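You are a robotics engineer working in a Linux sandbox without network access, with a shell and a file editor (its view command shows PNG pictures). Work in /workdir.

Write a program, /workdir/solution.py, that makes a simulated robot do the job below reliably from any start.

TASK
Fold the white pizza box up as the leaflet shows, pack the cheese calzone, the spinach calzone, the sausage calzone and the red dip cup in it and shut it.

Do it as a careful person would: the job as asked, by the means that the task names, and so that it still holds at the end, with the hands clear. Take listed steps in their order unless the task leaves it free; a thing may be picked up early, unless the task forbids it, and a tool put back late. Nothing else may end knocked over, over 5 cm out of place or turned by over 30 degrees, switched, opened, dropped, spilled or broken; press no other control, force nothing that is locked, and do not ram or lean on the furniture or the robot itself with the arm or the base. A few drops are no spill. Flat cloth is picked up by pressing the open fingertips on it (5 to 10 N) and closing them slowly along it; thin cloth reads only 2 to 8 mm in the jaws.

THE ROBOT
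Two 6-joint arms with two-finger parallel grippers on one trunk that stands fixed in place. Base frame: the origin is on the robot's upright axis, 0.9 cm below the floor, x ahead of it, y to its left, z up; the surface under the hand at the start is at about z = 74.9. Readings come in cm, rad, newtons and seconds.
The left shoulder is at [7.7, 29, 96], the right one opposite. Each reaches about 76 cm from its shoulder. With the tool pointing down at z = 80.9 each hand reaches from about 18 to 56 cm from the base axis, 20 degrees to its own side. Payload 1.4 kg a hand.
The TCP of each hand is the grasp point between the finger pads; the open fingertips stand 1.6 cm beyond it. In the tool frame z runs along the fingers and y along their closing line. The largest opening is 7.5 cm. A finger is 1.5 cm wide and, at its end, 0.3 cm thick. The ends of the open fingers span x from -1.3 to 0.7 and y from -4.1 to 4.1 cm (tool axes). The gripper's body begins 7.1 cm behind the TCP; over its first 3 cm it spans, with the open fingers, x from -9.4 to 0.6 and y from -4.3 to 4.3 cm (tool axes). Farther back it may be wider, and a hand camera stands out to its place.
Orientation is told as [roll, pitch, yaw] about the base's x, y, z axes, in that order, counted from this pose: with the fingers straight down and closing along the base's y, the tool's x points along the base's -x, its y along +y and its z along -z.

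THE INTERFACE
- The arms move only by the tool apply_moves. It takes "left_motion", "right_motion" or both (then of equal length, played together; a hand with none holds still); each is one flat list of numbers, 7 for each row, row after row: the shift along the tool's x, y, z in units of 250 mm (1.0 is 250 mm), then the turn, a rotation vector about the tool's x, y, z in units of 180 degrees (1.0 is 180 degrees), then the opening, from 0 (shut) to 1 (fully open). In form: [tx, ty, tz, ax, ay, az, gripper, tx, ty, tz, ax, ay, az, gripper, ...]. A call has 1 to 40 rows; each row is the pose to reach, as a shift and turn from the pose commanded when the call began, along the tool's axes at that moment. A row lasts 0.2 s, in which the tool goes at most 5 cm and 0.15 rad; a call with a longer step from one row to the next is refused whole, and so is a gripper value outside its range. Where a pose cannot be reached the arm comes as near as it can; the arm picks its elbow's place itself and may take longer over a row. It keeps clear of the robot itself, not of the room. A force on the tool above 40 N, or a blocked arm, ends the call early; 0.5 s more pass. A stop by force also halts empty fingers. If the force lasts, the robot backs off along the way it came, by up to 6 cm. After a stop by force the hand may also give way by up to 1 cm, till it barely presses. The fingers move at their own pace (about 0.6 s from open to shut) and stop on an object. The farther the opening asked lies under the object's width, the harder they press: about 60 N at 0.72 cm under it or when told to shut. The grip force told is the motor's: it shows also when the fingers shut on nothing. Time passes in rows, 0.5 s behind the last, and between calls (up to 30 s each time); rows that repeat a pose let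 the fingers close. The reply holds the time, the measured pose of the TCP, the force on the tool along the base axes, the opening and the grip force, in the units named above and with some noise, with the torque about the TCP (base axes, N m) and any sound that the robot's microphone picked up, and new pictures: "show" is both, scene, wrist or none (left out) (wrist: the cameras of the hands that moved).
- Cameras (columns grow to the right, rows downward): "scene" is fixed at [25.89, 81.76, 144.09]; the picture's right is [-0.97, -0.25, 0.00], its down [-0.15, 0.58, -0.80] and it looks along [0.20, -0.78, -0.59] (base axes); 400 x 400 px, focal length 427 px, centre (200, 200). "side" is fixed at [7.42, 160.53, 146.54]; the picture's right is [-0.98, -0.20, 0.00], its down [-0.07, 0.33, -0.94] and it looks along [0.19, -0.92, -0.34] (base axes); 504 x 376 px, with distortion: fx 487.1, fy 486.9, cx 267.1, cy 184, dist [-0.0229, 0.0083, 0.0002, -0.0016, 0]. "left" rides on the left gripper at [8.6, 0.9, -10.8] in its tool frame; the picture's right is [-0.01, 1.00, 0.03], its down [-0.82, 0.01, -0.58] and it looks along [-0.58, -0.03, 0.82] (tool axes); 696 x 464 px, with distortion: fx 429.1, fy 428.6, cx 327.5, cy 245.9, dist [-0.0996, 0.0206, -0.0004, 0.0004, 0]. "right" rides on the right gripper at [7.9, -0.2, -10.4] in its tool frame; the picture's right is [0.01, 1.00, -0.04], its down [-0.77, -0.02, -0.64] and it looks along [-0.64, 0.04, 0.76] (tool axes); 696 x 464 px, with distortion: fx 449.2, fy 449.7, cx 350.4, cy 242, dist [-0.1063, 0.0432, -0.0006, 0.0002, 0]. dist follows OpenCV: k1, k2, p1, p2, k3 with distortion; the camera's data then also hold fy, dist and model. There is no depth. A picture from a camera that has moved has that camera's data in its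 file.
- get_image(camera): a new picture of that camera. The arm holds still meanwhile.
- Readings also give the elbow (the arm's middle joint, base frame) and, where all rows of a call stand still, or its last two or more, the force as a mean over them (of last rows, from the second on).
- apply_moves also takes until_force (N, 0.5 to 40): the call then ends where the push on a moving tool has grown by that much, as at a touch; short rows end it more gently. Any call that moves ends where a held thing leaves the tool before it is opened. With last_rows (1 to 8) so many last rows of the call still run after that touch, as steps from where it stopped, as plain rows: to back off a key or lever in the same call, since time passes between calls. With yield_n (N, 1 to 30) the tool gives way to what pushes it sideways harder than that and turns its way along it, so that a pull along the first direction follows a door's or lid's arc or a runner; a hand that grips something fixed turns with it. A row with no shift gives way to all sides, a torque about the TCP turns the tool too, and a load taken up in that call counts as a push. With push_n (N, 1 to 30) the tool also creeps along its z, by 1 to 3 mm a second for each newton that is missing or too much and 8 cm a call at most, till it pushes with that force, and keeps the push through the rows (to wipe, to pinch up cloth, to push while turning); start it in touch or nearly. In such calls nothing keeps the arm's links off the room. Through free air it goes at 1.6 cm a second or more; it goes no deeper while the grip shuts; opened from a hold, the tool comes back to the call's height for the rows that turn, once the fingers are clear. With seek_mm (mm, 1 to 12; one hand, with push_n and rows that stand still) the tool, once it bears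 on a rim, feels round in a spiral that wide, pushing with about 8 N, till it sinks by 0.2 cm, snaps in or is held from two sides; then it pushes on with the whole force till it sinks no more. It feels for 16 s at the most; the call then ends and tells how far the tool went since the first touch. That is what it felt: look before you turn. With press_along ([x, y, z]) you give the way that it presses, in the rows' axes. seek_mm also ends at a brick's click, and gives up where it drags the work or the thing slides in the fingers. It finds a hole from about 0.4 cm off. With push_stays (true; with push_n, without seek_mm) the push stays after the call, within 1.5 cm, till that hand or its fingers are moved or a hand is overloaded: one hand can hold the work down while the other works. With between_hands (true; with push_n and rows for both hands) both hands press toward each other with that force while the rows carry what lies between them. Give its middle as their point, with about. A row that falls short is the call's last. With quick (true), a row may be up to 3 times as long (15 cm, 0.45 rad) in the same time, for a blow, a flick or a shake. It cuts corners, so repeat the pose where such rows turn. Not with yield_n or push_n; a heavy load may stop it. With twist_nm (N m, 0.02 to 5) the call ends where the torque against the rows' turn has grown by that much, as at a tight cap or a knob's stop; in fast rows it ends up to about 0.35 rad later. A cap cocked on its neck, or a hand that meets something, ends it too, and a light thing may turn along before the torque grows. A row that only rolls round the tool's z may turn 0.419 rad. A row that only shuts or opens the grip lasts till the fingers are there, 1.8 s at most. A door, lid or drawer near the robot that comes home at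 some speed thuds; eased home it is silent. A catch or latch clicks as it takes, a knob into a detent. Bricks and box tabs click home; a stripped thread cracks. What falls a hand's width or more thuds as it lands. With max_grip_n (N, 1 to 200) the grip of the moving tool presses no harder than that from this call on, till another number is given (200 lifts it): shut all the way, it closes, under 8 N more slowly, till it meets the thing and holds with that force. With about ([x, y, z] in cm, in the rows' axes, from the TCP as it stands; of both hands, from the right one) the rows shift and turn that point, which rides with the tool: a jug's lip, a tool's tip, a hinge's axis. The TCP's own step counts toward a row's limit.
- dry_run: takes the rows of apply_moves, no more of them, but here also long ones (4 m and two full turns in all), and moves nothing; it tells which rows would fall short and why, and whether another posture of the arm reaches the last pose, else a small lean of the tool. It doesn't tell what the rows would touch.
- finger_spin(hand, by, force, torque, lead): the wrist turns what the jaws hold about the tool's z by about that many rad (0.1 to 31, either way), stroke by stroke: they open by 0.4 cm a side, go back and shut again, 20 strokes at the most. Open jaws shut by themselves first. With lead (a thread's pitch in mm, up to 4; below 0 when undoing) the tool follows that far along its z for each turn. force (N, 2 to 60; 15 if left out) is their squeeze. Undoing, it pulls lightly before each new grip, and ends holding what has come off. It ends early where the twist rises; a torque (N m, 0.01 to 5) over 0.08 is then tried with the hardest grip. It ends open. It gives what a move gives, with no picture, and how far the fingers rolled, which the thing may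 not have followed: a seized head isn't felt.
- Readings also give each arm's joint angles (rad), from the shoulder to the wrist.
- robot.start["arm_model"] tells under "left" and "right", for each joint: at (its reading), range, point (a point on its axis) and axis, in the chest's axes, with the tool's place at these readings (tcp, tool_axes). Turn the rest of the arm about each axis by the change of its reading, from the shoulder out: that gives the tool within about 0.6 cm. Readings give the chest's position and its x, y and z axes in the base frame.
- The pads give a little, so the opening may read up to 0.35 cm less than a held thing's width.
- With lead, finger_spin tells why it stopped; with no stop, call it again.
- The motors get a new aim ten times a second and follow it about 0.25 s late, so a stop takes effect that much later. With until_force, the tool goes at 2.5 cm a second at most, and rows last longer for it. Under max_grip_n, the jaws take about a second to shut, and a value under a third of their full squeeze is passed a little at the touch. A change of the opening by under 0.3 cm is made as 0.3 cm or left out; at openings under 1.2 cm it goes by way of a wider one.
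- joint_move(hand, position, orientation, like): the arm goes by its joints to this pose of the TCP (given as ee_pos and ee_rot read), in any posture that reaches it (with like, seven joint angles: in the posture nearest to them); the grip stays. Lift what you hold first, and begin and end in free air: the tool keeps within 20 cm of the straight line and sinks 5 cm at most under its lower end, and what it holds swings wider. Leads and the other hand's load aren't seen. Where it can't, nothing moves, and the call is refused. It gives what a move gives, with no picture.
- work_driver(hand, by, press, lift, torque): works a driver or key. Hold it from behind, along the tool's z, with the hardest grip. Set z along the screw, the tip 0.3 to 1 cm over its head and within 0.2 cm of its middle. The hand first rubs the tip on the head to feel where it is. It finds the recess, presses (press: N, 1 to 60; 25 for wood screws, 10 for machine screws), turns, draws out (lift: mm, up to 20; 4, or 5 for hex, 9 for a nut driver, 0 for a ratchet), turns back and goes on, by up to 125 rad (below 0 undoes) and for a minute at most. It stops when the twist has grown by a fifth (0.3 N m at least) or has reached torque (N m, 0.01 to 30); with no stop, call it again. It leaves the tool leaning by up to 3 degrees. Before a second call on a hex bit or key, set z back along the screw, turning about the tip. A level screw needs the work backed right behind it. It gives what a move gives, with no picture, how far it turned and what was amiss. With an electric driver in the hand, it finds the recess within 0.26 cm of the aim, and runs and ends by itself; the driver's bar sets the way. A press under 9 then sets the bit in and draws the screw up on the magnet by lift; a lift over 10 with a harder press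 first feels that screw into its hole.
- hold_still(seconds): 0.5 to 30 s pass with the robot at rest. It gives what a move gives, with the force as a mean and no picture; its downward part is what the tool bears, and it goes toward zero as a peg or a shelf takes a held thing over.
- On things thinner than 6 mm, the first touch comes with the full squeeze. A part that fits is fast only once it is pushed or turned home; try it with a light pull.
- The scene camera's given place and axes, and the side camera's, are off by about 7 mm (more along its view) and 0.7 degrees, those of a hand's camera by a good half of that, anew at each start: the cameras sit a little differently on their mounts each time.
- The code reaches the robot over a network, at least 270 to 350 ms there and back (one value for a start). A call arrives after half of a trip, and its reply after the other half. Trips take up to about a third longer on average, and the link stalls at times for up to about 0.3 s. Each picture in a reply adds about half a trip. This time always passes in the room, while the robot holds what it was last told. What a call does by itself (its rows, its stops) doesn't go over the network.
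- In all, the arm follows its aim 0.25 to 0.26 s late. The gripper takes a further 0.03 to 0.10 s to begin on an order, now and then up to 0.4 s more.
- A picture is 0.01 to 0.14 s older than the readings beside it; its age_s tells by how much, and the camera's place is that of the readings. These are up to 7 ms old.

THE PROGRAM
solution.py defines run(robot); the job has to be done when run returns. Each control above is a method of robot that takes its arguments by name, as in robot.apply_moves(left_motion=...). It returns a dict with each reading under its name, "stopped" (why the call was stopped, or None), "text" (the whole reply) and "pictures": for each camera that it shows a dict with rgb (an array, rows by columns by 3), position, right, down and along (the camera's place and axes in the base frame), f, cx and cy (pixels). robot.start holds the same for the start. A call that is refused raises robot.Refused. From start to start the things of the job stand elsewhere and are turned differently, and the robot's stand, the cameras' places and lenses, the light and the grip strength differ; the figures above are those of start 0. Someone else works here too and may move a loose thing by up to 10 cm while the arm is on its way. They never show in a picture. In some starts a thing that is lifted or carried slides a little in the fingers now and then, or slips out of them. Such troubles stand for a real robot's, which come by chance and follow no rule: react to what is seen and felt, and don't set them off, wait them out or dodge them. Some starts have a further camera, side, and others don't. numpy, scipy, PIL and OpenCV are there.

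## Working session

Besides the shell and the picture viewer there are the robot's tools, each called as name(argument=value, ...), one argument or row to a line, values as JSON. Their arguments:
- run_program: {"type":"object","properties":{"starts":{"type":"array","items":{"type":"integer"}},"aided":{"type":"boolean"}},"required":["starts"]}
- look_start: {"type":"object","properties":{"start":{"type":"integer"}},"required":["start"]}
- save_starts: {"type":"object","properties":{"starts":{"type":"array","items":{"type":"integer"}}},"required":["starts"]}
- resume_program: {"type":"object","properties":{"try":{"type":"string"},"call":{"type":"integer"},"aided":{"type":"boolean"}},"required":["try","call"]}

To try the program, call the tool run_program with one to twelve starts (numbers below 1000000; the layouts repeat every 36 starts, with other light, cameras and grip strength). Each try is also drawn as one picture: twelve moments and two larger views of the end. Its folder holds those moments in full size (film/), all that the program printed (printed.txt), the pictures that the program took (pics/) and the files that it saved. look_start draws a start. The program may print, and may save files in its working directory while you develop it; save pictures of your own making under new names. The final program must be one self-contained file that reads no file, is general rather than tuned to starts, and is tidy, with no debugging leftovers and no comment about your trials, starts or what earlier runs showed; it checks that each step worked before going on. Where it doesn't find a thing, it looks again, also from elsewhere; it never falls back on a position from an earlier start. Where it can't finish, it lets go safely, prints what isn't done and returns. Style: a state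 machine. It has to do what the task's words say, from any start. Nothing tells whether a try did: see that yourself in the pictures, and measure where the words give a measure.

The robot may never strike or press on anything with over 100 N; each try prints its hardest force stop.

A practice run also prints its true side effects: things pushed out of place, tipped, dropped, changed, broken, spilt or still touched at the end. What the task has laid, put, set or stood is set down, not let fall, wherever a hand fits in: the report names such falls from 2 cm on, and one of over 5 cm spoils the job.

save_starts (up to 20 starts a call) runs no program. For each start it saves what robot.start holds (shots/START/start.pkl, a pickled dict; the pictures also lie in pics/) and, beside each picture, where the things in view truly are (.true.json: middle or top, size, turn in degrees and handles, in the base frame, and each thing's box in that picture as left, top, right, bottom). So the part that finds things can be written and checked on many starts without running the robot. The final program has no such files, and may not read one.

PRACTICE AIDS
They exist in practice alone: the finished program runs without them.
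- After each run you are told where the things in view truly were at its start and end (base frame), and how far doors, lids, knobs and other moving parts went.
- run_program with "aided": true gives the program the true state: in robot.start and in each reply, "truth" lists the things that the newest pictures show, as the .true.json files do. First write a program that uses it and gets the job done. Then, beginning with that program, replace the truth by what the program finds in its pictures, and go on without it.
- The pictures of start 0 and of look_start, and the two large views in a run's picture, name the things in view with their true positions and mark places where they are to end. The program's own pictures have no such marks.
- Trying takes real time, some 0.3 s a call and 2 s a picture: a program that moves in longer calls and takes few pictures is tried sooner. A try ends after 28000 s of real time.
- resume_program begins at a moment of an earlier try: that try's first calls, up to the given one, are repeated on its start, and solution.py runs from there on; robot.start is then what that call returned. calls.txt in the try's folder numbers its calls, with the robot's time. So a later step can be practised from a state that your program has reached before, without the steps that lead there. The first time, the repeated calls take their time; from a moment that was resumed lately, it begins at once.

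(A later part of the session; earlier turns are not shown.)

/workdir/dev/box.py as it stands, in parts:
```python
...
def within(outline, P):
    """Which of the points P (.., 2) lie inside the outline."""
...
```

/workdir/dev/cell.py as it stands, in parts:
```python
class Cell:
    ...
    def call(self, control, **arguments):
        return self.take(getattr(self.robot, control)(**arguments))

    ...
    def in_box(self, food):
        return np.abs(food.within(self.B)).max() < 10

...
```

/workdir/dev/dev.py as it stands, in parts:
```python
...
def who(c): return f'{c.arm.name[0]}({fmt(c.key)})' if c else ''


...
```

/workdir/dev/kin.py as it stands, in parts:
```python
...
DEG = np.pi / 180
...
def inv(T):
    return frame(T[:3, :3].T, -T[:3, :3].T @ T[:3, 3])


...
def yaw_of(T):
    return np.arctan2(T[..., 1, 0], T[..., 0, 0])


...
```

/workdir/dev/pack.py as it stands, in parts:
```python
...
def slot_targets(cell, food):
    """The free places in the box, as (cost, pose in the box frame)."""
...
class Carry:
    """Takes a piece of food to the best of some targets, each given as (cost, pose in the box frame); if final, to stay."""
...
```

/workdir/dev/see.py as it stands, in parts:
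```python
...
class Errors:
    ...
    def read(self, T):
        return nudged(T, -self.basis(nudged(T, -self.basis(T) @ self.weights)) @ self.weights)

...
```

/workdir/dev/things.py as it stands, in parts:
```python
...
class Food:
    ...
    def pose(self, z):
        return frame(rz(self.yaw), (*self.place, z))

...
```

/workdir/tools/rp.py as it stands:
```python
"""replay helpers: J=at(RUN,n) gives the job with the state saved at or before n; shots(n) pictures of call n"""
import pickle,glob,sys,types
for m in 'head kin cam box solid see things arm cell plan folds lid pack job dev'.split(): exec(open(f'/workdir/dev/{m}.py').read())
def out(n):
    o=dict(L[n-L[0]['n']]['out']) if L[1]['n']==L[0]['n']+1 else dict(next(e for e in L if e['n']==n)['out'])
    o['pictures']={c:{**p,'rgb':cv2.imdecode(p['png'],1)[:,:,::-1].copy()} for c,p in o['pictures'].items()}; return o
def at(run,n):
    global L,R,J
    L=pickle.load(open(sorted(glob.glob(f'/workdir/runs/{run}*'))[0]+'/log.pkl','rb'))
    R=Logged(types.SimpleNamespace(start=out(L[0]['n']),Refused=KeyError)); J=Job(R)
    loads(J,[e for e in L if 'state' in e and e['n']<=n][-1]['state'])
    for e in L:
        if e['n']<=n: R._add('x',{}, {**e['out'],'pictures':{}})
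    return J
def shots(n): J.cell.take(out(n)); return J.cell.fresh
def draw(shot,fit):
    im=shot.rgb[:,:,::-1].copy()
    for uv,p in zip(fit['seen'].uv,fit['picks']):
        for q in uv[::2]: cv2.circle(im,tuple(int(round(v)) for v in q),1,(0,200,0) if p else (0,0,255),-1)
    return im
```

View /workdir/runs/099_start438/film.png

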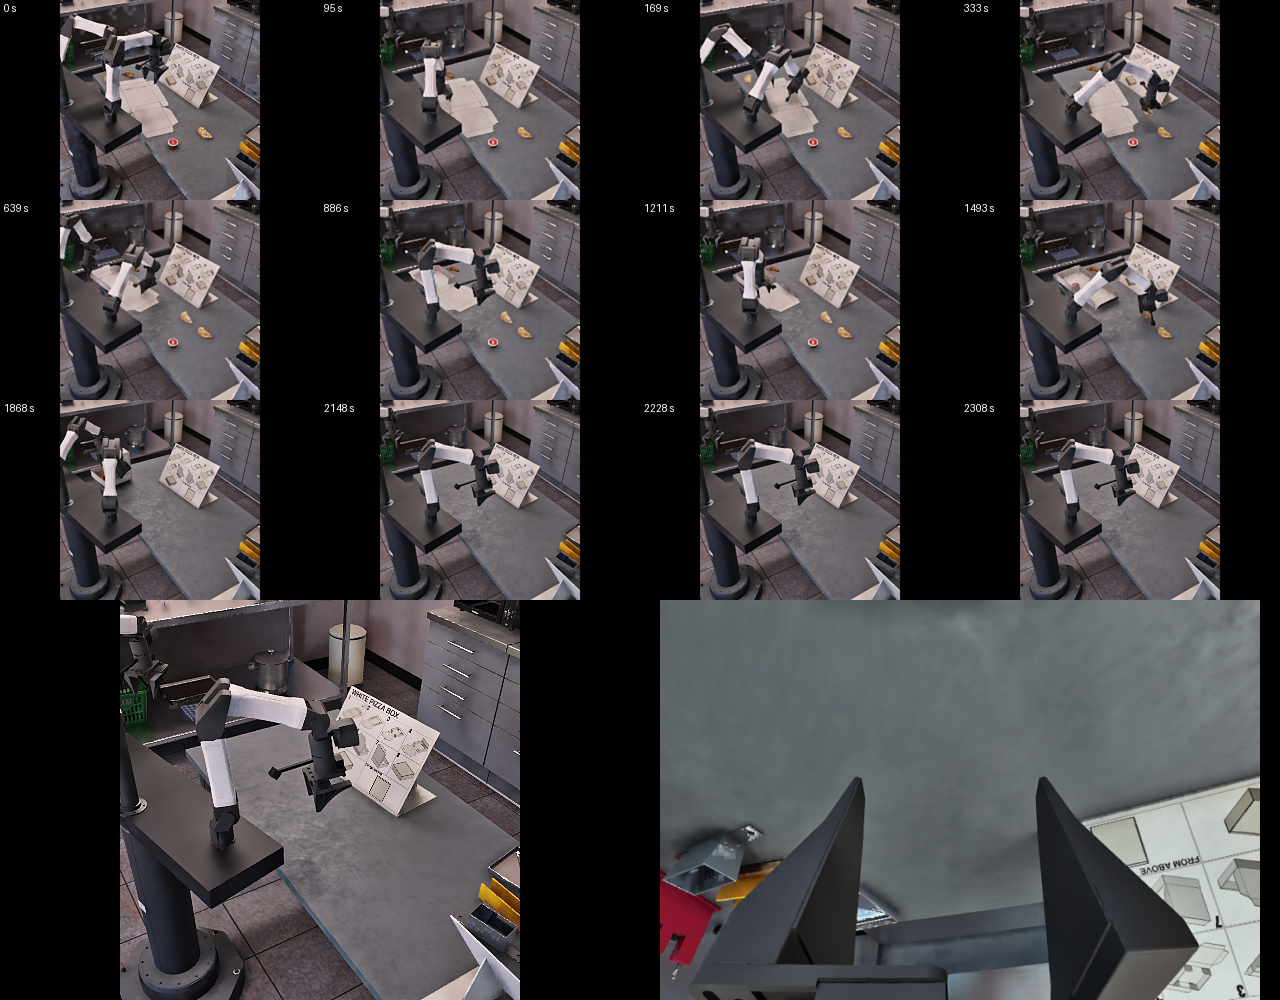

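```bash
cd /workdir && python3 tools/lg.py 099_start438 620 648 back lid 'back ear+' 'back ear-' red | cut -c1-150; ls runs/099_start438/pics | head -12
```

```text
620 r go<park 10.7,61.5,22.1 F -4,2,1 w7.5 g0 box 0.0,0.0 -0  13 35 89 - 6.6,4.3,1.4/79/0 
621 r go<approach 0.1,35.6,13.5 F 1,0,3 w0.0 g45 box 0.0,0.0 -0  13 35 89 85 6.6,4.3,1.4/79/0 
622 r line<get_under -0.2,35.5,6.9 F -1,1,2 w0.0 g45 box 0.0,0.0 -0  13 35 89 85 6.6,4.3,1.4/79/0 
623 r line<get_under -0.3,28.8,6.6 F 3,3,3 w0.0 g45 box 0.0,0.0 -0  13 35 89 85 6.6,4.3,1.4/79/0 
624 l go<work 0.9,-14.6,7.1 F 4,2,0 w0.0 g45 box 0.0,0.0 -0  13 35 89 85 6.6,4.3,1.4/79/0 
625 l line<work 0.5,-11.1,3.7 F -5,-2,-1 w0.0 g45 box 0.0,0.0 -0  13 35 89 85 6.6,4.3,1.4/79/0 
627 r line<follow -1.6,11.6,6.2 F 3,14,4 w0.0 g45 box -1.0,-1.8 3  42 74 102 100 6.6,4.3,1.4/83/0 
628 l line<feel_wall 0.1,-12.3,3.6 F -3,-10,-1 w0.0 g45 box -1.0,-1.8 3  42 74 103 101 6.6,4.3,1.4/83/0 
629 l line<tuck 1.1,-16.5,6.0 F -0,0,-2 w0.0 g45 box -0.1,-6.1 -0  35 64 89 85 6.7,4.3,1.4/79/0 
630 l settle<tuck 0.8,-16.0,6.3 F -1,1,-2 w0.0 g45 box -0.1,-6.1 -0  35 64 89 85 6.7,4.3,1.4/79/0 
632 r line<follow -0.3,-0.9,8.5 F 4,8,0 w0.0 g45 box -1.4,-16.4 -7 t2 28 62 89 85 6.7,4.3,1.6/72/2 
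633 r settle<tuck -0.2,-0.7,8.2 F -6,-7,-0 w0.0 g45 box -1.4,-16.4 -7 t2 27 62 89 85 6.7,4.4,1.6/72/2 
634 r settle<tuck -0.3,-0.9,8.6 F -0,1,-3 w0.0 g45 box -1.4,-16.4 -7 t3 27 62 89 85 6.7,4.3,1.7/72/3 
635 l line<tuck 0.6,-8.4,5.7 F -6,-3,-2 w0.0 g45 box -1.4,-16.4 -7 t3 27 62 89 85 6.7,4.3,1.7/72/3 
636 r line<follow 0.3,-0.5,5.3 F 5,10,0 w0.0 g45 box -1.4,-16.4 -7 t1 27 67 89 85 6.7,4.4,1.5/72/1 
637 l line<tuck 0.8,-16.0,6.8 F 5,4,1 w0.0 g46 box -1.4,-16.4 -7 t1 27 67 89 85 6.7,4.4,1.5/72/1 
638 r line<follow 0.3,-1.0,3.7 F 4,9,1 w0.0 g45 box -1.4,-16.4 -7  25 76 89 85 6.7,4.4,1.4/72/0 
639 r line<follow 0.3,-0.8,3.3 F 4,9,1 w0.0 g45 box -1.4,-16.4 -7  20 82 89 85 6.7,4.4,1.4/72/0 
640 r line<follow 0.1,-1.1,3.7 F -0,2,0 w0.0 g46 box -1.3,-16.5 -7  24 78 89 85 6.7,4.4,1.4/73/0 
641 r bear<work 0.6,-0.3,2.6 F -2,-3,2 w0.0 g45 box -1.3,-16.5 -7  13 89 89 85 6.7,4.4,1.4/73/0 
642 r line<follow -0.5,-1.8,9.3 F -5,-9,-1 w0.0 g45 box -1.3,-16.7 -6 t16 21 56 89 85 6.6,3.8,2.7/73/16 
643 r line<rise -0.5,-1.8,16.6 F 5,8,-2 w0.0 g45 box -1.3,-16.7 -6 t16 21 56 89 85 6.7,3.7,2.7/73/16 
644 l line<rise 0.9,-15.9,13.7 F -0,1,-2 w0.0 g45 box -1.3,-16.7 -6 t16 21 55 89 85 6.7,3.7,2.7/73/16 
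645 r go<park 10.3,61.5,22.5 F -3,1,1 w7.5 g0 box -10.8,-25.5 -15 t174 21 55 89 85 6.5,-26.8,-5.4/5/180 
646 l go<view 14.0,-6.2,28.6 F -1,-2,2 w0.0 g45 box -10.8,-25.5 -15 t174 21 55 89 85 6.5,-26.8,-5.4/5/180 
647 l go<park 16.8,-26.4,21.7 F 3,3,-3 w7.48 g0 box -10.8,-25.5 -15 t174 21 55 89 85 6.5,-26.8,-5.4/5/180 
648 r go<view 14.7,10.7,25.6 F 2,4,-2 w0.0 g46 box -10.8,-25.5 -15 t174 21 55 89 85 6.5,-26.8,-5.4/5/180 
683_right.json
683_right.png
685_right.json
685_right.png
691_scene.json
691_scene.png
696_scene.json
696_scene.png
711_left.json
711_left.png
713_right.json
713_right.png
```

```bash
cd /workdir && cat runs/089*/notes.txt runs/09[0238]*/notes.txt | grep -oE "Ear be[+-] .* \^[0-9]+ be[+-]=[0-9]+\([0-9]+\)" | sed -E 's/.*\^([0-9]+) be.=([0-9]+)\(([0-9]+)\)/\1 \2 \3/' | python3 -c "
import sys,numpy as np
A=np.loadtxt(sys.stdin); A=A[A[:,0]>120]
for a in range(148,176,3):
    m=(A[:,0]>=a)&(A[:,0]<a+3)
    if m.any(): print(a,m.sum(),A[m,1].mean().round(1),A[m,1].std().round(1),A[m,1].min(),A[m,1].max())
e=A[:,2]-A[:,1]; print('read err',e.mean(),e.std(),np.percentile(e,[2,10,50,90,98]))
"; sed -n '/^class Fold/,/^class Pinch/p;/^class Sweep/,/^class Roll/p' dev/folds.py
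```

```text
157 3 83.7 0.5 83.0 84.0
160 9 84.8 0.6 84.0 86.0
163 18 86.6 1.1 86.0 90.0
166 28 88.5 0.9 87.0 91.0
169 43 89.8 0.8 88.0 92.0
172 20 92.2 1.7 90.0 96.0
read err 0.09917355371900827 0.9127649274891719 [-1.6 -1.   0.   1.   2. ]
class Fold(Step):
    """A step in which a finger pushes a panel round its crease."""

    def swing(self, arm, start, end, pose, push, lead=20, steer=False):
        """Follows pose(angle) = (pose, fingertip, opening), each stretch from where the hand has truly got to."""
        box, grid = self.cell.box, np.arange(start, end + 8)
        track = np.array([apply(inv(self.C) @ T, spot) * (1, 0, 1) for T, spot, _ in map(pose, grid)])
        angle, extra, bias, stuck = start, 0.0, np.zeros(3), 0
        for _ in range(30):
            to, force, held = min(angle + lead, end + 4), push(angle + 5), arm.other.pose()
            poses, spots, widths = zip(*map(pose, np.linspace(angle, to, 4)[1:]))
            more = extra * unit(force)
            give = shift(*arm.GIVE * more)
            arm.through([give @ shift(*self.H[:3, :3] @ bias) @ box.B @ T for T in poses], force + more, spots, widths, hold=0)
            # Where the box slides, it takes the fingers along that hold it down.
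            box.B = shift(*(apply(arm.other.pose(), TIP) - apply(held, TIP)) * (1, 1, 0)) @ box.B
            tip = spots[-1] * (1, arm.width / max(widths[-1], 0.1), 1)
            off = track - apply(inv(give @ self.H) @ arm.pose(), tip) * (1, 0, 1)
            k = np.linalg.norm(off, axis=1).argmin()
            stuck = (stuck + 1) * (extra == 9 and grid[k] < angle + 2)
            angle, bias = grid[k], steer * np.clip(0.9 * bias + 0.5 * off[k], -0.8, 0.8)
            # The push grows while the panel lags, and drops at once when it comes free.
            extra = np.clip(extra + np.clip(2.5 * (to - angle) / lead - 0.75, -1, 1.5), 0, 9 if angle < to + 15 else 1)
            if angle >= end - 5 or stuck == 3:
                break
        return angle

    def passes(self, *angles):
        """The panel, with all that hangs on it, at these angles."""
        return Blocks([box_blocks(np.eye(4), {**self.cell.ang, self.name: a})[n] for a in angles for n in family(self.name)])

    def across(self, angle):
        """The direction in which a panel at this angle moves on."""
        return (self.H @ bent(angle))[:3, 2]


class Sweep(Fold):
class Sweep(Fold):
    """Bends a lifted panel so far over, with the outer finger of the open hand, that it springs back to upright."""
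    """Bends a lifted panel so far over, with the outer finger of the open hand, that it springs back to upright."""


    # The crease's torque (N cm) for each degree by which it is strained.
    # The crease's torque (N cm) for each degree by which it is strained.
    SPRING = 0.4
    SPRING = 0.4


    def __init__(self, cell, name, top):
    def __init__(self, cell, name, top):
        super().__init__(cell, name)
        super().__init__(cell, name)
        self.top, self.start, self.depth, self.middle = top, cell.ang[name], depth_of(name), middle(name)
        self.top, self.start, self.depth, self.middle = top, cell.ang[name], depth_of(name), middle(name)
        self.changes, self.swept = family(name), self.passes(100, 125, 150, 170)
        self.changes, self.swept = family(name), self.passes(100, 125, 150, 170)


        def poses(*key):
        def poses(*key):
            return [above(self.pose(key, angle, out)[0], z) for angle, out, z in
            return [above(self.pose(key, angle, out)[0], z) for angle, out, z in
                    ((self.start, 1.2, 6), (self.start, 1.2, 0), (90, 0, 0), (top + 5, 0, 0), (80, 3.5, 6))]
                    ((self.start, 1.2, 6), (self.start, 1.2, 0), (90, 0, 0), (top + 5, 0, 0), (80, 3.5, 6))]


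        self.ways = Ways(itertools.product(range(-40, 41, 10), (1, -1), (0, -3, 3, -6, 6), (-20, -10, -4)),
        self.ways = Ways(itertools.product(range(-40, 41, 10), (1, -1), (0, -3, 3, -6, 6), (-20, -10, -4)),
                         lambda fore, flip, u, roll: 0.005 * abs(fore) + 0.02 * abs(u) + 0.1 * (roll > -5),
                         lambda fore, flip, u, roll: 0.005 * abs(fore) + 0.02 * abs(u) + 0.1 * (roll > -5),
                         poses, 7.5, family(name))
                         poses, 7.5, family(name))
        self.ways.resting(lambda fore, flip, u, roll: apply(self.C, (0, u + self.middle, 0)), lambda inland: 0.15 * (inland < 2))
        self.ways.resting(lambda fore, flip, u, roll: apply(self.C, (0, u + self.middle, 0)), lambda inland: 0.15 * (inland < 2))
        self.helps = holds(18, 22, 26, 30, 34) if PANELS[name][0] == "lid" else holds(-8, -4, 0, 4, 8)
        self.helps = holds(18, 22, 26, 30, 34) if PANELS[name][0] == "lid" else holds(-8, -4, 0, 4, 8)


    def mismatch(self, key, places):
    def mismatch(self, key, places):
        return 0.04 * np.abs(apply(inv(self.C), places)[:, 1] - self.middle - key[2])
        return 0.04 * np.abs(apply(inv(self.C), places)[:, 1] - self.middle - key[2])


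    def pose(self, key, angle, out=0.0, under=2.2):
    def pose(self, key, angle, out=0.0, under=2.2):
        """The finger bears on the panel's edge with its pad or, when the panel leans away, on its face with its tip."""
        """The finger bears on the panel's edge with its pad or, when the panel leans away, on its face with its tip."""
        fore, flip, u, roll = key
        fore, flip, u, roll = key
        if angle < 90 + roll:
        if angle < 90 + roll:
            p = apply(bent(angle), (self.depth, 0, -CARD / 2))
            p = apply(bent(angle), (self.depth, 0, -CARD / 2))
            p = p - bent(roll)[:3, 2] * min(under, p[2])
            p = p - bent(roll)[:3, 2] * min(under, p[2])
        else:
        else:
            p = apply(bent(angle), (self.depth - under, 0, -CARD / 2 - 0.15 * np.sin((angle - 90 - roll) * DEG)))
            p = apply(bent(angle), (self.depth - under, 0, -CARD / 2 - 0.15 * np.sin((angle - 90 - roll) * DEG)))
        T, spot = leaning(fore, flip, roll, p + (out, u + self.middle, 0), 3.75)
        T, spot = leaning(fore, flip, roll, p + (out, u + self.middle, 0), 3.75)
        return self.C @ T, spot, 7.5
        return self.C @ T, spot, 7.5


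    def work(self, arm, key, plan):
    def work(self, arm, key, plan):
        cell = self.cell
        cell = self.cell
        self.approach(arm, plan.work.poses[0], 7.5)
        self.approach(arm, plan.work.poses[0], 7.5)
        start, out = cell.ang[self.name], self.H[:3, 0]
        start, out = cell.ang[self.name], self.H[:3, 0]
        under = self.meet_edge(arm, key, start)
        under = self.meet_edge(arm, key, start)
        arm.other.bear(5 * out - 20 * Z)
        arm.other.bear(5 * out - 20 * Z)
        if start < 70:
        if start < 70:
            self.swing(arm, start, 80, lambda a: self.pose(key, a, np.interp(a, (35, 70), (0, -0.4)), under),
            self.swing(arm, start, 80, lambda a: self.pose(key, a, np.interp(a, (35, 70), (0, -0.4)), under),
                       lambda a: self.across(a) * np.interp(a - start, (0, 50), (1.5, 3)) - out * np.interp(a, (35, 70), (6.5, 0)))
                       lambda a: self.across(a) * np.interp(a - start, (0, 50), (1.5, 3)) - out * np.interp(a, (35, 70), (6.5, 0)))
        self.bend_over(arm, key, start)
        self.bend_over(arm, key, start)
        arm.accept()
        arm.accept()
        arm.line([shift(*1.5 * out + 4 * Z) @ arm.pose(), cell.B @ plan.work.poses[-1]], 1, loose=True)
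        arm.line([shift(*1.5 * out + 4 * Z) @ arm.pose(), cell.B @ plan.work.poses[-1]], 1, loose=True)
        cell.ang[self.name] = 0.6 * self.top
        cell.ang[self.name] = 0.6 * self.top


    def meet_edge(self, arm, key, start):
    def meet_edge(self, arm, key, start):
        """Brings the finger to the panel's edge, along the table if that is low; tells how far its tip is under it."""
        """Brings the finger to the panel's edge, along the table if that is low; tells how far its tip is under it."""
        cell, out, height = self.cell, self.H[:3, 0], self.depth * np.sin(start * DEG)
        cell, out, height = self.cell, self.H[:3, 0], self.depth * np.sin(start * DEG)
        T, spot, _ = self.pose(key, start, 1.2, height)
        T, spot, _ = self.pose(key, start, 1.2, height)
        on_table = height < 2.6 and cell.inland(apply(cell.B @ T, spot)) > 1
        on_table = height < 2.6 and cell.inland(apply(cell.B @ T, spot)) > 1
        under = height if on_table else min(2.1, height - 0.45)
        under = height if on_table else min(2.1, height - 0.45)
        T = cell.B @ self.pose(key, start, 1.2, under)[0]
        T = cell.B @ self.pose(key, start, 1.2, under)[0]
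        arm.line(above(T, under + 2))
        arm.line(above(T, under + 2))
        arm.settle(0.5)
        arm.settle(0.5)
        if on_table:
        if on_table:
            touch_down(arm, T, spot)
            touch_down(arm, T, spot)
        else:
        else:
            arm.line(T, step=0.8)
            arm.line(T, step=0.8)
            arm.settle(0.2)
            arm.settle(0.2)
        T, force = cell.B @ self.pose(key, start, 0, under)[0], np.interp(start, (30, 60), (5, 0))
        T, force = cell.B @ self.pose(key, start, 0, under)[0], np.interp(start, (30, 60), (5, 0))
        arm.line(T, 0.4, push=-force * out - on_table * Z, spot=spot)
        arm.line(T, 0.4, push=-force * out - on_table * Z, spot=spot)
        if start < 30:
        if start < 30:
            # A low panel does not give way, so the touch tells where its crease is.
            # A low panel does not give way, so the touch tells where its crease is.
            miss = (apply(arm.pose(), spot) - apply(T, spot)) @ (self.H @ bent(key[3]))[:3, 0] + force * arm.GIVE
            miss = (apply(arm.pose(), spot) - apply(T, spot)) @ (self.H @ bent(key[3]))[:3, 0] + force * arm.GIVE
            self.C = self.C @ shift(np.clip(miss, -0.7, 0.9), 0, 0)
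            self.C = self.C @ shift(np.clip(miss, -0.7, 0.9), 0, 0)
        return under
        return under


    def bend_over(self, arm, key, start):
    def bend_over(self, arm, key, start):
        """The fingertip keeps its height till the panel leans well away, or it would slide down into the crease."""
        """The fingertip keeps its height till the panel leans well away, or it would slide down into the crease."""
        def under(angle):
        def under(angle):
            return np.interp(angle, (90, 125), (1.85, 1.5))
            return np.interp(angle, (90, 125), (1.85, 1.5))


        def push(angle):
        def push(angle):
            strain = np.clip(angle - start, 5, 0.4 * angle + 12)
            strain = np.clip(angle - start, 5, 0.4 * angle + 12)
            return (self.C @ bent(angle))[:3, 2] * self.SPRING * strain / (self.depth - under(angle))
            return (self.C @ bent(angle))[:3, 2] * self.SPRING * strain / (self.depth - under(angle))


        def pose(angle):
        def pose(angle):
            T, spot, width = self.pose(key, angle, 0, under(angle))
            T, spot, width = self.pose(key, angle, 0, under(angle))
            return shift(*arm.GIVE * push(angle)) @ T, spot, width
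            return shift(*arm.GIVE * push(angle)) @ T, spot, width


        self.swing(arm, 70, self.top, pose, lambda angle: self.cell.B[:3, :3] @ push(angle), 14, True)
        self.swing(arm, 70, self.top, pose, lambda angle: self.cell.B[:3, :3] @ push(angle), 14, True)
        # The crease sets while it is held.
        # The crease sets while it is held.
        arm.jaws(7.5, 12, loose=True)
        arm.jaws(7.5, 12, loose=True)




def overhang(R, way):
def overhang(R, way):
    """How far the shut fingers stand out in this level direction beyond their tip."""
    """How far the shut fingers stand out in this level direction beyond their tip."""
    S = moved(frame(R), finger_spheres(0))
    S = moved(frame(R), finger_spheres(0))
    up, ahead = S[:, 2] - S[:, 2].min(), S[:, :3] @ way + S[:, 3]
    up, ahead = S[:, 2] - S[:, 2].min(), S[:, :3] @ way + S[:, 3]
    return ahead[up < 4].max() - ahead[up < 0.4].max()
    return ahead[up < 4].max() - ahead[up < 0.4].max()




def touching(T, block, away):
def touching(T, block, away):
    """The tool pose, moved away until its shut fingers just touch the block."""
    """The tool pose, moved away until its shut fingers just touch the block."""
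    s = np.arange(-0.5, 7, 0.05)
    s = np.arange(-0.5, 7, 0.05)
    hit = np.nonzero(Blocks([block]).gap(moved(T, finger_spheres(0)) + s[:, None, None] * np.r_[away, 0]) < 0)[0]
    hit = np.nonzero(Blocks([block]).gap(moved(T, finger_spheres(0)) + s[:, None, None] * np.r_[away, 0]) < 0)[0]
    return shift(*away * (s[hit[-1]] if len(hit) else 0)) @ T
    return shift(*away * (s[hit[-1]] if len(hit) else 0)) @ T




class Ear(Fold):
class Ear(Fold):
    """Bends an ear of a raised side in with the shut fingers."""
    """Bends an ear of a raised side in with the shut fingers."""


    def __init__(self, cell, name, top):
    def __init__(self, cell, name, top):
        super().__init__(cell, name)
        super().__init__(cell, name)
        self.top, self.start, self.angles, self.side = top, cell.ang[name], dict(cell.ang), PANELS[name][0]
        self.top, self.start, self.angles, self.side = top, cell.ang[name], dict(cell.ang), PANELS[name][0]
        self.depth, self.middle = depth_of(name), middle(name)
        self.depth, self.middle = depth_of(name), middle(name)
        face = {a: (self.C @ bent(a))[:3, 2] for a in (self.start, 0, 50, 100, top)}
        face = {a: (self.C @ bent(a))[:3, 2] for a in (self.start, 0, 50, 100, top)}
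        self.tips = [apply(self.C @ bent(a), (self.depth - 1.7, self.middle, -out)) + z * Z for a, out, z in
        self.tips = [apply(self.C @ bent(a), (self.depth - 1.7, self.middle, -out)) + z * Z for a, out, z in
                     ((self.start, 2.5, 5), (self.start, 2.5, -1), (45, 0.5, -1), (90, 0.5, 0), (top, 0.5, 0), (70, 0.5, 5))]
                     ((self.start, 2.5, 5), (self.start, 2.5, -1), (45, 0.5, -1), (90, 0.5, 0), (top, 0.5, 0), (70, 0.5, 5))]


        def cost(*key):
        def cost(*key):
            R = STANCES[key]
            R = STANCES[key]
            return 0.004 * key[0] + 0.2 * overhang(R, face[top]) + 0.03 * sum(overhang(R, face[a]) for a in (0, 50, 100))
            return 0.004 * key[0] + 0.2 * overhang(R, face[top]) + 0.03 * sum(overhang(R, face[a]) for a in (0, 50, 100))


        def poses(*key):
        def poses(*key):
            back = face[self.start] * overhang(STANCES[key], face[self.start])
            back = face[self.start] * overhang(STANCES[key], face[self.start])
            return [placed(STANCES[key], tip - back * (k < 2)) for k, tip in enumerate(self.tips)]
            return [placed(STANCES[key], tip - back * (k < 2)) for k, tip in enumerate(self.tips)]


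        self.ways = Ways([key for key, R in STANCES.items() if overhang(R, face[top]) < 1.5 and overhang(R, face[0]) < 2.2],
        self.ways = Ways([key for key, R in STANCES.items() if overhang(R, face[top]) < 1.5 and overhang(R, face[0]) < 2.2],
                         cost, poses, 0, family(self.side))
                         cost, poses, 0, family(self.side))
        self.helps, self.swept = holds(-8, 0, 8, 18, 26), self.passes(45, 90, 120, top)
        self.helps, self.swept = holds(-8, 0, 8, 18, 26), self.passes(45, 90, 120, top)


    def mismatch(self, key, places):
    def mismatch(self, key, places):
        return 9 * (np.linalg.norm(places[:, :2] - self.tips[4][:2], axis=1) < 7)
        return 9 * (np.linalg.norm(places[:, :2] - self.tips[4][:2], axis=1) < 7)


    def pose(self, key, angle, out=0.0):
    def pose(self, key, angle, out=0.0):
        P = self.C @ bent(angle)
        P = self.C @ bent(angle)
        tip = apply(P, (self.depth - np.interp(angle, (40, 100), (1.3, 1.9)), self.middle, 0))
        tip = apply(P, (self.depth - np.interp(angle, (40, 100), (1.3, 1.9)), self.middle, 0))
        away = unit(P[:3, 2] * (-1, -1, 0))
        away = unit(P[:3, 2] * (-1, -1, 0))
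        T = touching(placed(STANCES[key], tip - np.interp(angle, (40, 100), (1.4, 0.5)) * Z),
        T = touching(placed(STANCES[key], tip - np.interp(angle, (40, 100), (1.4, 0.5)) * Z),
                     box_blocks(np.eye(4), {**self.angles, self.name: angle})[self.name], away)
                     box_blocks(np.eye(4), {**self.angles, self.name: angle})[self.name], away)
        return shift(*away * out) @ T, TIP, 0
        return shift(*away * out) @ T, TIP, 0


    def work(self, arm, key, plan):
    def work(self, arm, key, plan):
        cell, up = self.cell, shift(*5 * self.C[:3, 1] * np.sign(self.C[2, 1]))
        cell, up = self.cell, shift(*5 * self.C[:3, 1] * np.sign(self.C[2, 1]))
        self.approach(arm, up @ self.pose(key, self.start, 1.3)[0], 0)
        self.approach(arm, up @ self.pose(key, self.start, 1.3)[0], 0)
        start = cell.ang[self.name]
        start = cell.ang[self.name]
        first = self.pose(key, start, 1.5)[0]
        first = self.pose(key, start, 1.5)[0]
        arm.line([cell.B @ up @ first, cell.B @ first], step=1)
        arm.line([cell.B @ up @ first, cell.B @ first], step=1)
        arm.settle(0.2)
        arm.settle(0.2)
        self.swing(arm, start - 10, self.top, lambda a: self.pose(key, a),
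        self.swing(arm, start - 10, self.top, lambda a: self.pose(key, a),
                   lambda a: self.across(a) * 0.007 * max(a, 20), 28)
                   lambda a: self.across(a) * 0.007 * max(a, 20), 28)
        back = [cell.B @ self.pose(key, a)[0] for a in np.linspace(self.top, 0.55 * self.top - 15, 7)]
        back = [cell.B @ self.pose(key, a)[0] for a in np.linspace(self.top, 0.55 * self.top - 15, 7)]
        arm.accept()
        arm.accept()
        arm.line(back)
        arm.line(back)
        arm.rise(6)
        arm.rise(6)
        cell.ang[self.name] = 0.55 * self.top
        cell.ang[self.name] = 0.55 * self.top




class Roll(Fold):
class Roll(Fold):
    """Raises the front wall, rolls the inner wall over the front ears and presses its tabs home.

    The hand's path is told by the inner wall's slope, the sum of the three creases' angles.
    """

    HEEL = np.array([-9.0, 0, -7.1])
    STATION = (40.5, 9, 177)

    def __init__(self, cell):
        super().__init__(cell, "front")
        front, bend = cell.ang["front"], cell.ang["rim"] + cell.ang["inner"]
        self.start = front + bend
        self.fronts = (front, front + 8, max(front + 10, 76))
        self.slopes = np.add(self.fronts, (bend, max(bend + 15, 35), max(bend + 15, 50)))
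        self.level = max(self.slopes[-1], 172)

        def poses(*key):
            return ([above(self.carried(key, a, out)[0], z) for a, out, z in ((self.start, 1.5, 5), (self.start, 1.5, 0), (120, 0, 0))]
                    + [self.rolled(key, a)[0] for a in (180, 268)] + [self.heeled(key, 31)])

        self.ways = Ways([(fore * s, s, u * s) for fore in range(-30, 11, 10) for s in (1, -1) for u in (3.5, 5)],
                         lambda fore, flip, u: 0.005 * abs(fore) + 0.02 * abs(u), poses, (0, 0, 0, 5, 5, 2), PANELS)
        self.ways.resting(lambda fore, flip, u: apply(self.C, (12.5, u, 0)), lambda inland: 0.2 * (inland < 1.5) + 0.3 * (np.abs(inland) < 1.5))
        self.helps = holds(1, 4)

    def mismatch(self, key, places):
        return 0.02 * np.abs(places[:, 0])

    def straddled(self, key, slope, front, reach, lean, gap=None, out=0.0):
        """One finger is this far along the inner wall; the other is shut on it, or backs the front wall at a gap."""
        rim = np.interp(slope, (20, 60, 200, 270), (0, 12, 14, 70))
        P = bent(front) @ shift(5.31, 0, 0) @ bent(rim) @ shift(0.68, 0, 0) @ bent(slope - front - rim)
        p = apply(P, (reach, 0, -0.3))
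        if slope < 95 - lean:
            edge, along = apply(P, (5.27, 0, -0.3)), bent(95 - lean)[:3, 0]
            p = edge - along * min(5.27 - reach, edge[2] / along[2])
        width = 0 if gap is None else np.clip((5.31 * np.cos(front * DEG) + gap - p[0]) / np.cos(lean * DEG), 1.3, 7.5)
        T, spot = leaning(key[0], key[1], -lean, p + (out, key[2], 0), -width / 2 - 0.1)
        return self.C @ T, spot, width

    def carried(self, key, a, out=0.0):
        return self.straddled(key, a, np.interp(a, self.slopes, self.fronts), np.interp(a, (100, 150), (3.4, 3.7)),
                              np.interp(a, (90, 175), (35, 26)), np.interp(a, (110, 150), (0, 1.2)) if a > 110 else None, out)

    def rolled(self, key, a):
        return self.straddled(key, a, np.interp(a, (180, 230), (77, 86)), np.interp(a, (235, 260), (3.6, 3.3)),
                              np.interp(a, (180, 200, 240), (30, 17, 0)), 0.1)

    def heeled(self, key, tilt):
        return self.C @ leaning(tilt * key[1], key[1], 0, (-0.34, key[2], 2.6))[0]

    def work(self, arm, key, plan):
        cell = self.cell
        self.approach(arm, plan.work.poses[0], self.carried(key, self.start)[2])
        self.get_under(arm, key)
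        cell.clicks = 0
        if self.raise_wall(arm, key):
            cell.ang["front"] = 48
            if self.roll_over(arm, key):
                self.press_home(arm)
        self.let_go(arm)

    def get_under(self, arm, key):
        """Brings the fingertip under the inner wall, along the table if its edge is low."""
        cell, out = self.cell, self.H[:3, 0]
        T, spot, _ = self.carried(key, self.start)
        height, T = apply(T, spot)[2], cell.B @ T
        inland = cell.inland(apply(T, spot) + 1.5 * out)
        if height > 1 or inland < 1:
            T = above(T, 0 if height > 1 else -0.5 if inland < -1.5 else 0.2)
            arm.line(shift(*1.8 * out if self.start < 110 else -1.5 * self.across(self.start)) @ T)
            arm.settle(0.3)
            arm.line(T)
            return
        T = shift(*1.5 * out - height * Z) @ T
        arm.line(above(T, 2))
        arm.settle(0.5)
        touch_down(arm, T, spot)
        high = lowest(moved(arm.pose(), finger_spheres(arm.width))) + 0.12 - cell.table
        arm.offset = arm.offset @ shift(0, 0, 0.6 * np.clip(high, -0.7, 0.7))
        arm.nudge(-1.7 * out, 0.4, push=-5 * out - Z, spot=spot)

    def raise_wall(self, arm, key):
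        """Lifts the inner wall, and with it the front wall, and lays it level; tells whether that worked."""
        def push(a):
            here, there = (apply(self.cell.B @ T, spot) for T, spot, _ in (self.carried(key, a), self.carried(key, a + 8)))
            return unit(there - here) * np.interp(a, (150, 178), (3, 7)) - self.H[:3, 0] * np.interp(a, (20, 90), (3.5, 0))

        return self.swing(arm, self.start, self.level, lambda a: self.carried(key, a), push, steer=True) > 150

    def roll_over(self, arm, key):
        """Draws the outer finger up to the front wall and rolls the inner wall down; tells whether the jaws hold both."""
        B = self.cell.B
        rows = np.linspace((self.level, 76, 3.7, 26, 1.2), (self.level + 4, 77, 3.6, 30, 0.1), 6)
        poses, spots, widths = zip(*(self.straddled(key, *row) for row in rows))
        arm.through([B @ T for T in poses], -7 * Z, spots, widths)
        if self.swing(arm, self.level, 258, lambda a: self.rolled(key, a),
                      lambda a: -Z * np.interp(a, (215, 250), (9, 4)), steer=True) < 235:
            return False
        arm.accept()
        arm.line([B @ self.heeled(key, key[0] * key[1])] * 3, width=1.25, loose=True)
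        arm.line([B @ self.heeled(key, t) for t in np.linspace(key[0] * key[1], 29, 8)], turn=0.07, loose=True)
        return 0.55 < arm.width < 2

    def press_home(self, arm):
        """A firm squeeze brings the tabs over their slots; when the jaws open, the heel of the hand drives them in."""
        for forces in ((22, 22), (25, 13), (26, 7), (27, 17), (29, 10), (29, 3), (24, 20), (26, 15), (29, 15)):
            for width, force in zip((0.3, 1.3), forces):
                arm.jaws(width, 4, loose=True)
                arm.bear(-force * Z, self.HEEL)
            if self.cell.clicks >= 2:
                break

    def let_go(self, arm):
        arm.bear((0, 0, 0))
        arm.jaws(max(arm.width, 5), loose=True)
        arm.rise(8)


class Latch(Roll):
    """Presses the tabs home where the front wall stays rolled without their having clicked."""

    def __init__(self, cell):
        Step.__init__(self, cell, "front")
        self.ways = Ways([(0, s, u * s) for s in (1, -1) for u in (2, 3.5, 5)], lambda fore, flip, u: 0.02 * abs(u),
                         lambda *key: [above(self.heeled(key, 29), z) for z in (6, 0)], 4, PANELS)
        self.helps = holds(1, 4)

    def work(self, arm, key, plan):
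        self.approach(arm, plan.work.poses[0], 4)
        arm.line(self.cell.B @ above(plan.work.poses[1], 0.8), step=1)
        arm.settle(0.3)
        self.press_home(arm)
        self.let_go(arm)
```

```bash
cd /workdir && python3 tools/lg.py 100_start437 530 545 cheese | cut -c1-150;  python3 tools/lg.py 100_start437 555 564 spinach | cut -c1-150; cat > tmp/t1.py <<'E'
exec(open('/workdir/tools/rp.py').read())
J=at('100_start437',615); c=J.cell
for f in c.food: print(f.kind, f.within(c.B).round(1), round(yaw_of(inv(c.B)@f.pose(0))/DEG), f.stuck, f.toll, c.tried[f])
f=[f for f in c.food if not c.in_box(f)][0]
T=slot_targets(c,f); print([(round(a,2),b[:2,3]) for a,b in T]); k=Carry(c,f,T,True); print(k.ease,k.score,who(k.choice))
E
export OMP_NUM_THREADS=1; python3 tmp/t1.py
```

```text
530 l go<carry 5.5,-3.5,9.1 F 0,1,1 w7.5 g0 box 0.0,0.0 -0  2.7,-4.4,1.2/174/0 
531 l line<carry 2.1,-3.4,6.6 F 5,-1,0 w7.5 g0 box 0.0,0.0 -0  2.7,-4.4,1.2/174/0 
533 l line<pick 1.8,-3.4,0.5 F 0,0,3 w7.5 g0 box 0.0,0.0 -0  2.7,-4.4,1.2/174/0 
534 l line<touch_down 1.9,-3.4,-0.0 F -0,0,3 w7.5 g0 box 0.0,0.0 -0  2.7,-4.4,1.2/174/0 
535 l bear<touch_down 1.9,-3.4,-0.1 F -3,1,9 w7.5 g0 box 0.0,0.0 -0  2.7,-4.4,1.2/174/0 
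536 l line<pick 1.8,-3.5,0.5 F -0,0,2 w7.5 g0 box 0.0,0.0 -0  2.7,-4.4,1.2/174/0 
537 l line<pick 1.7,-3.5,0.3 F -0,-0,2 w7.5 g0 box 0.0,0.0 -0  2.7,-4.4,1.2/174/0 
538 l pick<carry 1.8,-3.4,0.4 F 1,-1,1 w4.79 g4 box 0.0,0.0 -0  2.7,-4.4,1.2/174/0 
539 l line<pick 2.0,-3.5,7.4 F -1,-0,-2 w4.79 g4 box 0.0,0.0 -0  2.9,-4.4,8.2/175/1 
540 l go<bring 5.4,-2.4,6.7 F -4,1,-1 w4.79 g4 box 0.0,0.0 -0  5.7,-4.0,7.6/88/0 
541 l line<put 5.3,-2.2,6.0 F 0,-0,1 w4.79 g4 box 0.0,0.0 -0  5.6,-3.9,7.0/87/1 
542 l line<put 5.3,-2.3,0.5 F -0,-0,2 w4.79 g4 box 0.0,0.0 -0  5.5,-3.9,1.4/87/0 
543 l jaws<put 5.3,-2.3,0.5 F -1,0,3 w5.99 g0 box 0.0,0.0 -0  5.5,-3.9,1.2/87/0 
544 l line<rise 5.3,-2.2,9.5 F 0,0,-3 w5.99 g0 box 0.0,0.0 -0  5.5,-3.9,1.2/87/0 
545 l go<view 5.8,1.0,15.5 F -3,3,-0 w0.0 g42 box 0.0,0.0 -0  5.5,-3.9,1.2/87/0 
555 r pick<carry 3.0,62.0,0.2 F 2,0,1 w4.8 g4 box 0.0,0.0 -0  1.4,60.6,0.9/121/0 
556 r line<pick 3.3,62.0,3.1 F -2,-0,-4 w4.8 g4 box 0.0,0.0 -0  1.7,60.5,3.8/121/1 
557 r go<bring -5.1,3.4,6.4 F -5,-5,-1 w4.8 g4 box 0.0,0.0 -0  -4.9,3.3,6.7/-96/1 
558 r line<put -4.8,3.6,5.2 F -0,-0,1 w4.8 g5 box 0.0,0.0 -0  -4.7,3.5,5.8/-96/1 
559 r settle<put -5.1,3.6,5.1 F 7,6,-1 w4.8 g4 box 0.0,0.0 -0  -4.9,3.3,5.7/-96/1 
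560 r settle<put -5.6,3.4,6.1 F 2,0,-3 w4.8 g4 box 0.0,0.0 -0  -5.3,3.1,6.5/-96/1 
561 r line<put -5.3,3.5,0.8 F 1,0,1 w4.8 g4 box 0.0,0.0 -0  -5.2,3.3,1.3/-96/0 
562 r jaws<put -5.4,3.5,0.8 F 0,-0,3 w5.99 g0 box 0.0,0.0 -0  -5.3,3.3,1.2/-96/0 
563 r line<rise -5.8,3.4,10.3 F -1,-0,-2 w6.01 g0 box 0.0,0.0 -0  -5.3,3.3,1.2/-96/0 
564 r go<view -5.2,10.8,15.1 F -7,-5,-1 w0.0 g37 box 0.0,0.0 -0  -5.3,3.3,1.2/-96/0 
calzone [-5.5  3.5] 86 0 0.12 []
calzone [ 5.3 -3.9] -90 0 0.12 []
calzone [ 0.2 25. ] 62 0 0.12 []
cup [5.9 7.1] -178 0 0.16999999999999998 []
[(np.float64(0.17), array([-3., -5.])), (np.float64(0.17), array([-3., -5.]))]
0.98 -9.0 
```

```bash
cd /workdir && cat > dev/x11.py <<'E'
def main(j):
    j.cell.call("hold_still", seconds=1)
E
./mk blob x8 x11; python3 tools/lg.py 098_start437 494 499 cheese | cut -c1-150;  python3 tools/lg.py 100_start437 512 529 cheese | cut -c1-150
```

```text
494 l line<pick -9.1,-26.1,-0.0 F 0,1,1 w7.5 g0 box 0.0,0.0 -0  -8.1,-26.5,0.9/-169/0 
495 l pick<carry -9.1,-26.1,0.1 F -2,-1,0 w4.9 g3 box 0.0,0.0 -0  -8.1,-26.4,0.9/-169/0 
496 l line<pick -8.8,-26.2,2.5 F -1,-0,-3 w4.9 g3 box 0.0,0.0 -0  -7.8,-26.4,3.2/-169/1 
497 l go<bring 4.6,-3.2,7.7 F -0,-0,1 w1.88 g0 box 0.0,0.0 1  4.7,-6.8,1.2/175/0 stopped in row 17 (left hand): the held thing left the tool; the comm
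498 r bear<release 14.1,60.7,20.3 F -4,1,1 w7.48 g0 box 0.0,0.0 -0  4.7,-6.8,1.2/175/0 
499 r jaws<release 14.1,60.7,20.3 F -4,1,2 w7.48 g0 box 0.0,0.0 -0  4.7,-6.8,1.2/175/0 
512 r settle<pack 6.1,-9.8,4.1 F -6,-7,-3 w0.0 g42 box 0.0,-0.3 -1  4.7,-6.7,1.1/175/0 
513 r settle<pack 5.9,-9.9,4.4 F -0,-0,-3 w0.0 g41 box 0.0,-0.3 -1  4.7,-6.7,1.1/175/0 
515 r line<pack 5.5,-10.5,1.4 F 5,7,4 w0.0 g42 box -0.1,-0.8 -1  4.6,-6.7,1.2/175/0 
516 r bear<pack 5.5,-10.5,1.3 F 4,6,6 w0.0 g42 box -0.1,-0.8 -1  4.6,-6.7,1.2/175/1 
517 r line<nudge 3.2,-8.1,1.6 F -4,-8,-1 w0.0 g41 box -0.1,-0.8 -1  2.8,-4.5,1.2/175/1 
518 r line<rise 3.5,-8.9,8.0 F -1,0,-2 w0.0 g42 box -0.1,-0.8 -1  2.8,-4.5,1.2/175/0 
519 r go<view 5.7,3.6,22.7 F -4,-4,2 w0.0 g42 box -0.1,-0.8 -1  2.8,-4.5,1.2/175/0 
520 r go<park 13.5,60.8,20.6 F -4,1,2 w7.5 g0 box 0.0,0.0 -0  2.8,-4.5,1.2/175/0 
521 l go<view 2.8,-1.8,17.1 F 1,-1,2 w0.0 g41 box 0.0,0.0 -0  2.8,-4.5,1.2/175/0 
522 l go<pack 2.1,-9.9,4.2 F 1,0,2 w0.0 g41 box 0.0,0.0 -0  2.8,-4.5,1.2/175/0 
523 l settle<pack 2.3,-9.8,3.8 F 2,-2,2 w0.0 g41 box 0.0,0.0 -0  2.8,-4.5,1.2/175/0 
525 l line<pack 2.3,-9.9,0.7 F 4,-2,8 w0.0 g41 box -0.1,-0.1 -0  2.8,-4.5,1.1/174/1 
526 l bear<pack 2.3,-9.9,0.6 F 5,-4,6 w0.0 g41 box -0.1,-0.1 -0  2.7,-4.5,1.1/174/1 
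527 l line<nudge 2.5,-7.6,0.7 F 2,-5,6 w0.0 g41 box -0.1,1.8 -1  2.7,-4.4,1.1/174/1 
528 l line<rise 2.4,-8.3,6.5 F -2,4,-3 w0.0 g41 box -0.1,1.8 -1  2.7,-4.4,1.2/174/0 
529 l go<view 2.8,-0.4,23.0 F -2,-1,-2 w0.0 g41 box -0.1,1.8 -1  2.7,-4.4,1.2/174/0 
```

resume_program(
  try="098_start437",
  call=508,
  aided=true,
)

```text
start 437: the program ran to its end; ended at 1551 s after 1 calls; force stops 0; side effects: calzone cheese was dropped, not set down; cheese calzone was let fall 6 cm into its place; picture: runs/101_start437/film.png
truly, at the start (base frame, cm): white pizza box middle [33.0, 17.0, 75.0], turned -177.0 degrees; cheese calzone middle [51.8, 42.2, 75.9], turned -169.0 degrees; white pizza box inside top [33.0, 16.8, 75.2], turned -177.0 degrees; spinach calzone middle [38.9, -45.2, 75.9], turned 125.0 degrees; sausage calzone middle [24.7, 43.5, 75.9], turned 169.0 degrees; red dip cup middle [41.9, -27.5, 76.2], turned -160.0 degrees; white pizza box right lid wing middle [22.6, -10.1, 75.0], turned to 0.0 degrees (shut 90.0, open 0.0); white pizza box lid middle [34.3, -9.1, 75.0], turned to 0.0 degrees (shut 90.0, open 0.0); white pizza box right back ear middle [20.9, 3.1, 75.0], turned to 0.0 degrees (shut 90.0, open 0.0); white pizza box back wall middle [33.7, 3.6, 75.0], turned to -0.0 degrees (shut 90.0, open 0.0); white pizza box lid flap middle [35.0, -21.5, 75.0], turned to 0.0 degrees (shut 90.0, open 0.0); white pizza box right side middle [20.2, 16.3, 75.0], turned to 0.0 degrees (shut 90.0, open 0.0); white pizza box left lid wing middle [46.2, -8.9, 75.0], turned to 0.0 degrees (shut 90.0, open 0.0); white pizza box front wall middle [32.3, 30.3, 75.0], turned to -0.0 degrees (shut 90.0, open 0.0); white pizza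 box right front ear middle [19.5, 29.5, 75.0], turned to -0.0 degrees (shut 90.0, open 0.0); white pizza box wall top middle [32.1, 33.3, 75.0], turned to -0.0 degrees (shut 90.0, open 0.0)
truly, at the end (base frame, cm): white pizza box middle [42.8, 16.0, 75.0], turned 179.0 degrees; cheese calzone middle [38.2, 22.9, 76.2], turned 175.0 degrees; white pizza box inside top [42.8, 15.9, 75.2], turned 179.0 degrees; spinach calzone middle [38.9, -45.2, 75.9], turned 125.0 degrees; sausage calzone middle [24.7, 43.5, 75.9], turned 169.0 degrees; red dip cup middle [36.8, 9.2, 76.5], turned -46.0 degrees; white pizza box wall top middle [43.0, 26.4, 80.4], turned to 81.8 degrees (shut 90.0, open 0.0); white pizza box front wall middle [43.0, 26.7, 77.7], turned to 89.5 degrees (shut 90.0, open 0.0); white pizza box inner wall middle [43.0, 26.0, 77.8], turned to 97.3 degrees (shut 90.0, open 0.0); white pizza box lid flap middle [41.8, -21.1, 77.1], turned to 66.0 degrees (shut 90.0, open 0.0); white pizza box right side middle [32.6, 16.3, 77.7], turned to 88.7 degrees (shut 90.0, open 0.0); white pizza box right lid wing middle [32.6, -10.2, 77.2], turned to 95.5 degrees (shut 90.0, open 0.0); filling hopper middle [59.4, -62.2, 78.1], turned 94.0 degrees; white pizza box left side middle [53.0, 15.8, 77.7], turned to 88.8 degrees (shut 90.0, open 0.0); white pizza box lid middle [42.1, -10.1, 75.0], turned to -0.0 degrees (shut 90.0, open 0.0); white pizza box right back ear middle [35.2, 5.7, 77.8], turned to 85.5 degrees (shut 90.0, open 0.0)
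truly, parts that move: white pizza box right lid wing turns from 90 (shut) to 0 (open) degrees: 0 at the start, 0 to 95.5 on the way, 95.5 at the end; white pizza box lid turns from 90 (shut) to 0 (open) degrees: 0 at the start, 0 to 0 on the way, -0 at the end; white pizza box right back ear turns from 90 (shut) to 0 (open) degrees: 0 at the start, 0 to 85.5 on the way, 85.5 at the end; white pizza box back wall turns from 90 (shut) to 0 (open) degrees: -0 at the start, -0 to -0 on the way, -0 at the end; white pizza box lid flap turns from 90 (shut) to 0 (open) degrees: 0 at the start, 0 to 66 on the way, 66 at the end; white pizza box right side turns from 90 (shut) to 0 (open) degrees: 0 at the start, 0 to 88.7 on the way, 88.7 at the end; white pizza box left lid wing turns from 90 (shut) to 0 (open) degrees: 0 at the start, 0 to 0 on the way, 0 at the end; white pizza box front wall turns from 90 (shut) to 0 (open) degrees: -0 at the start, -0 to 89.5 on the way, 89.5 at the end
[510] END PACK faults 0 cpu 0
```

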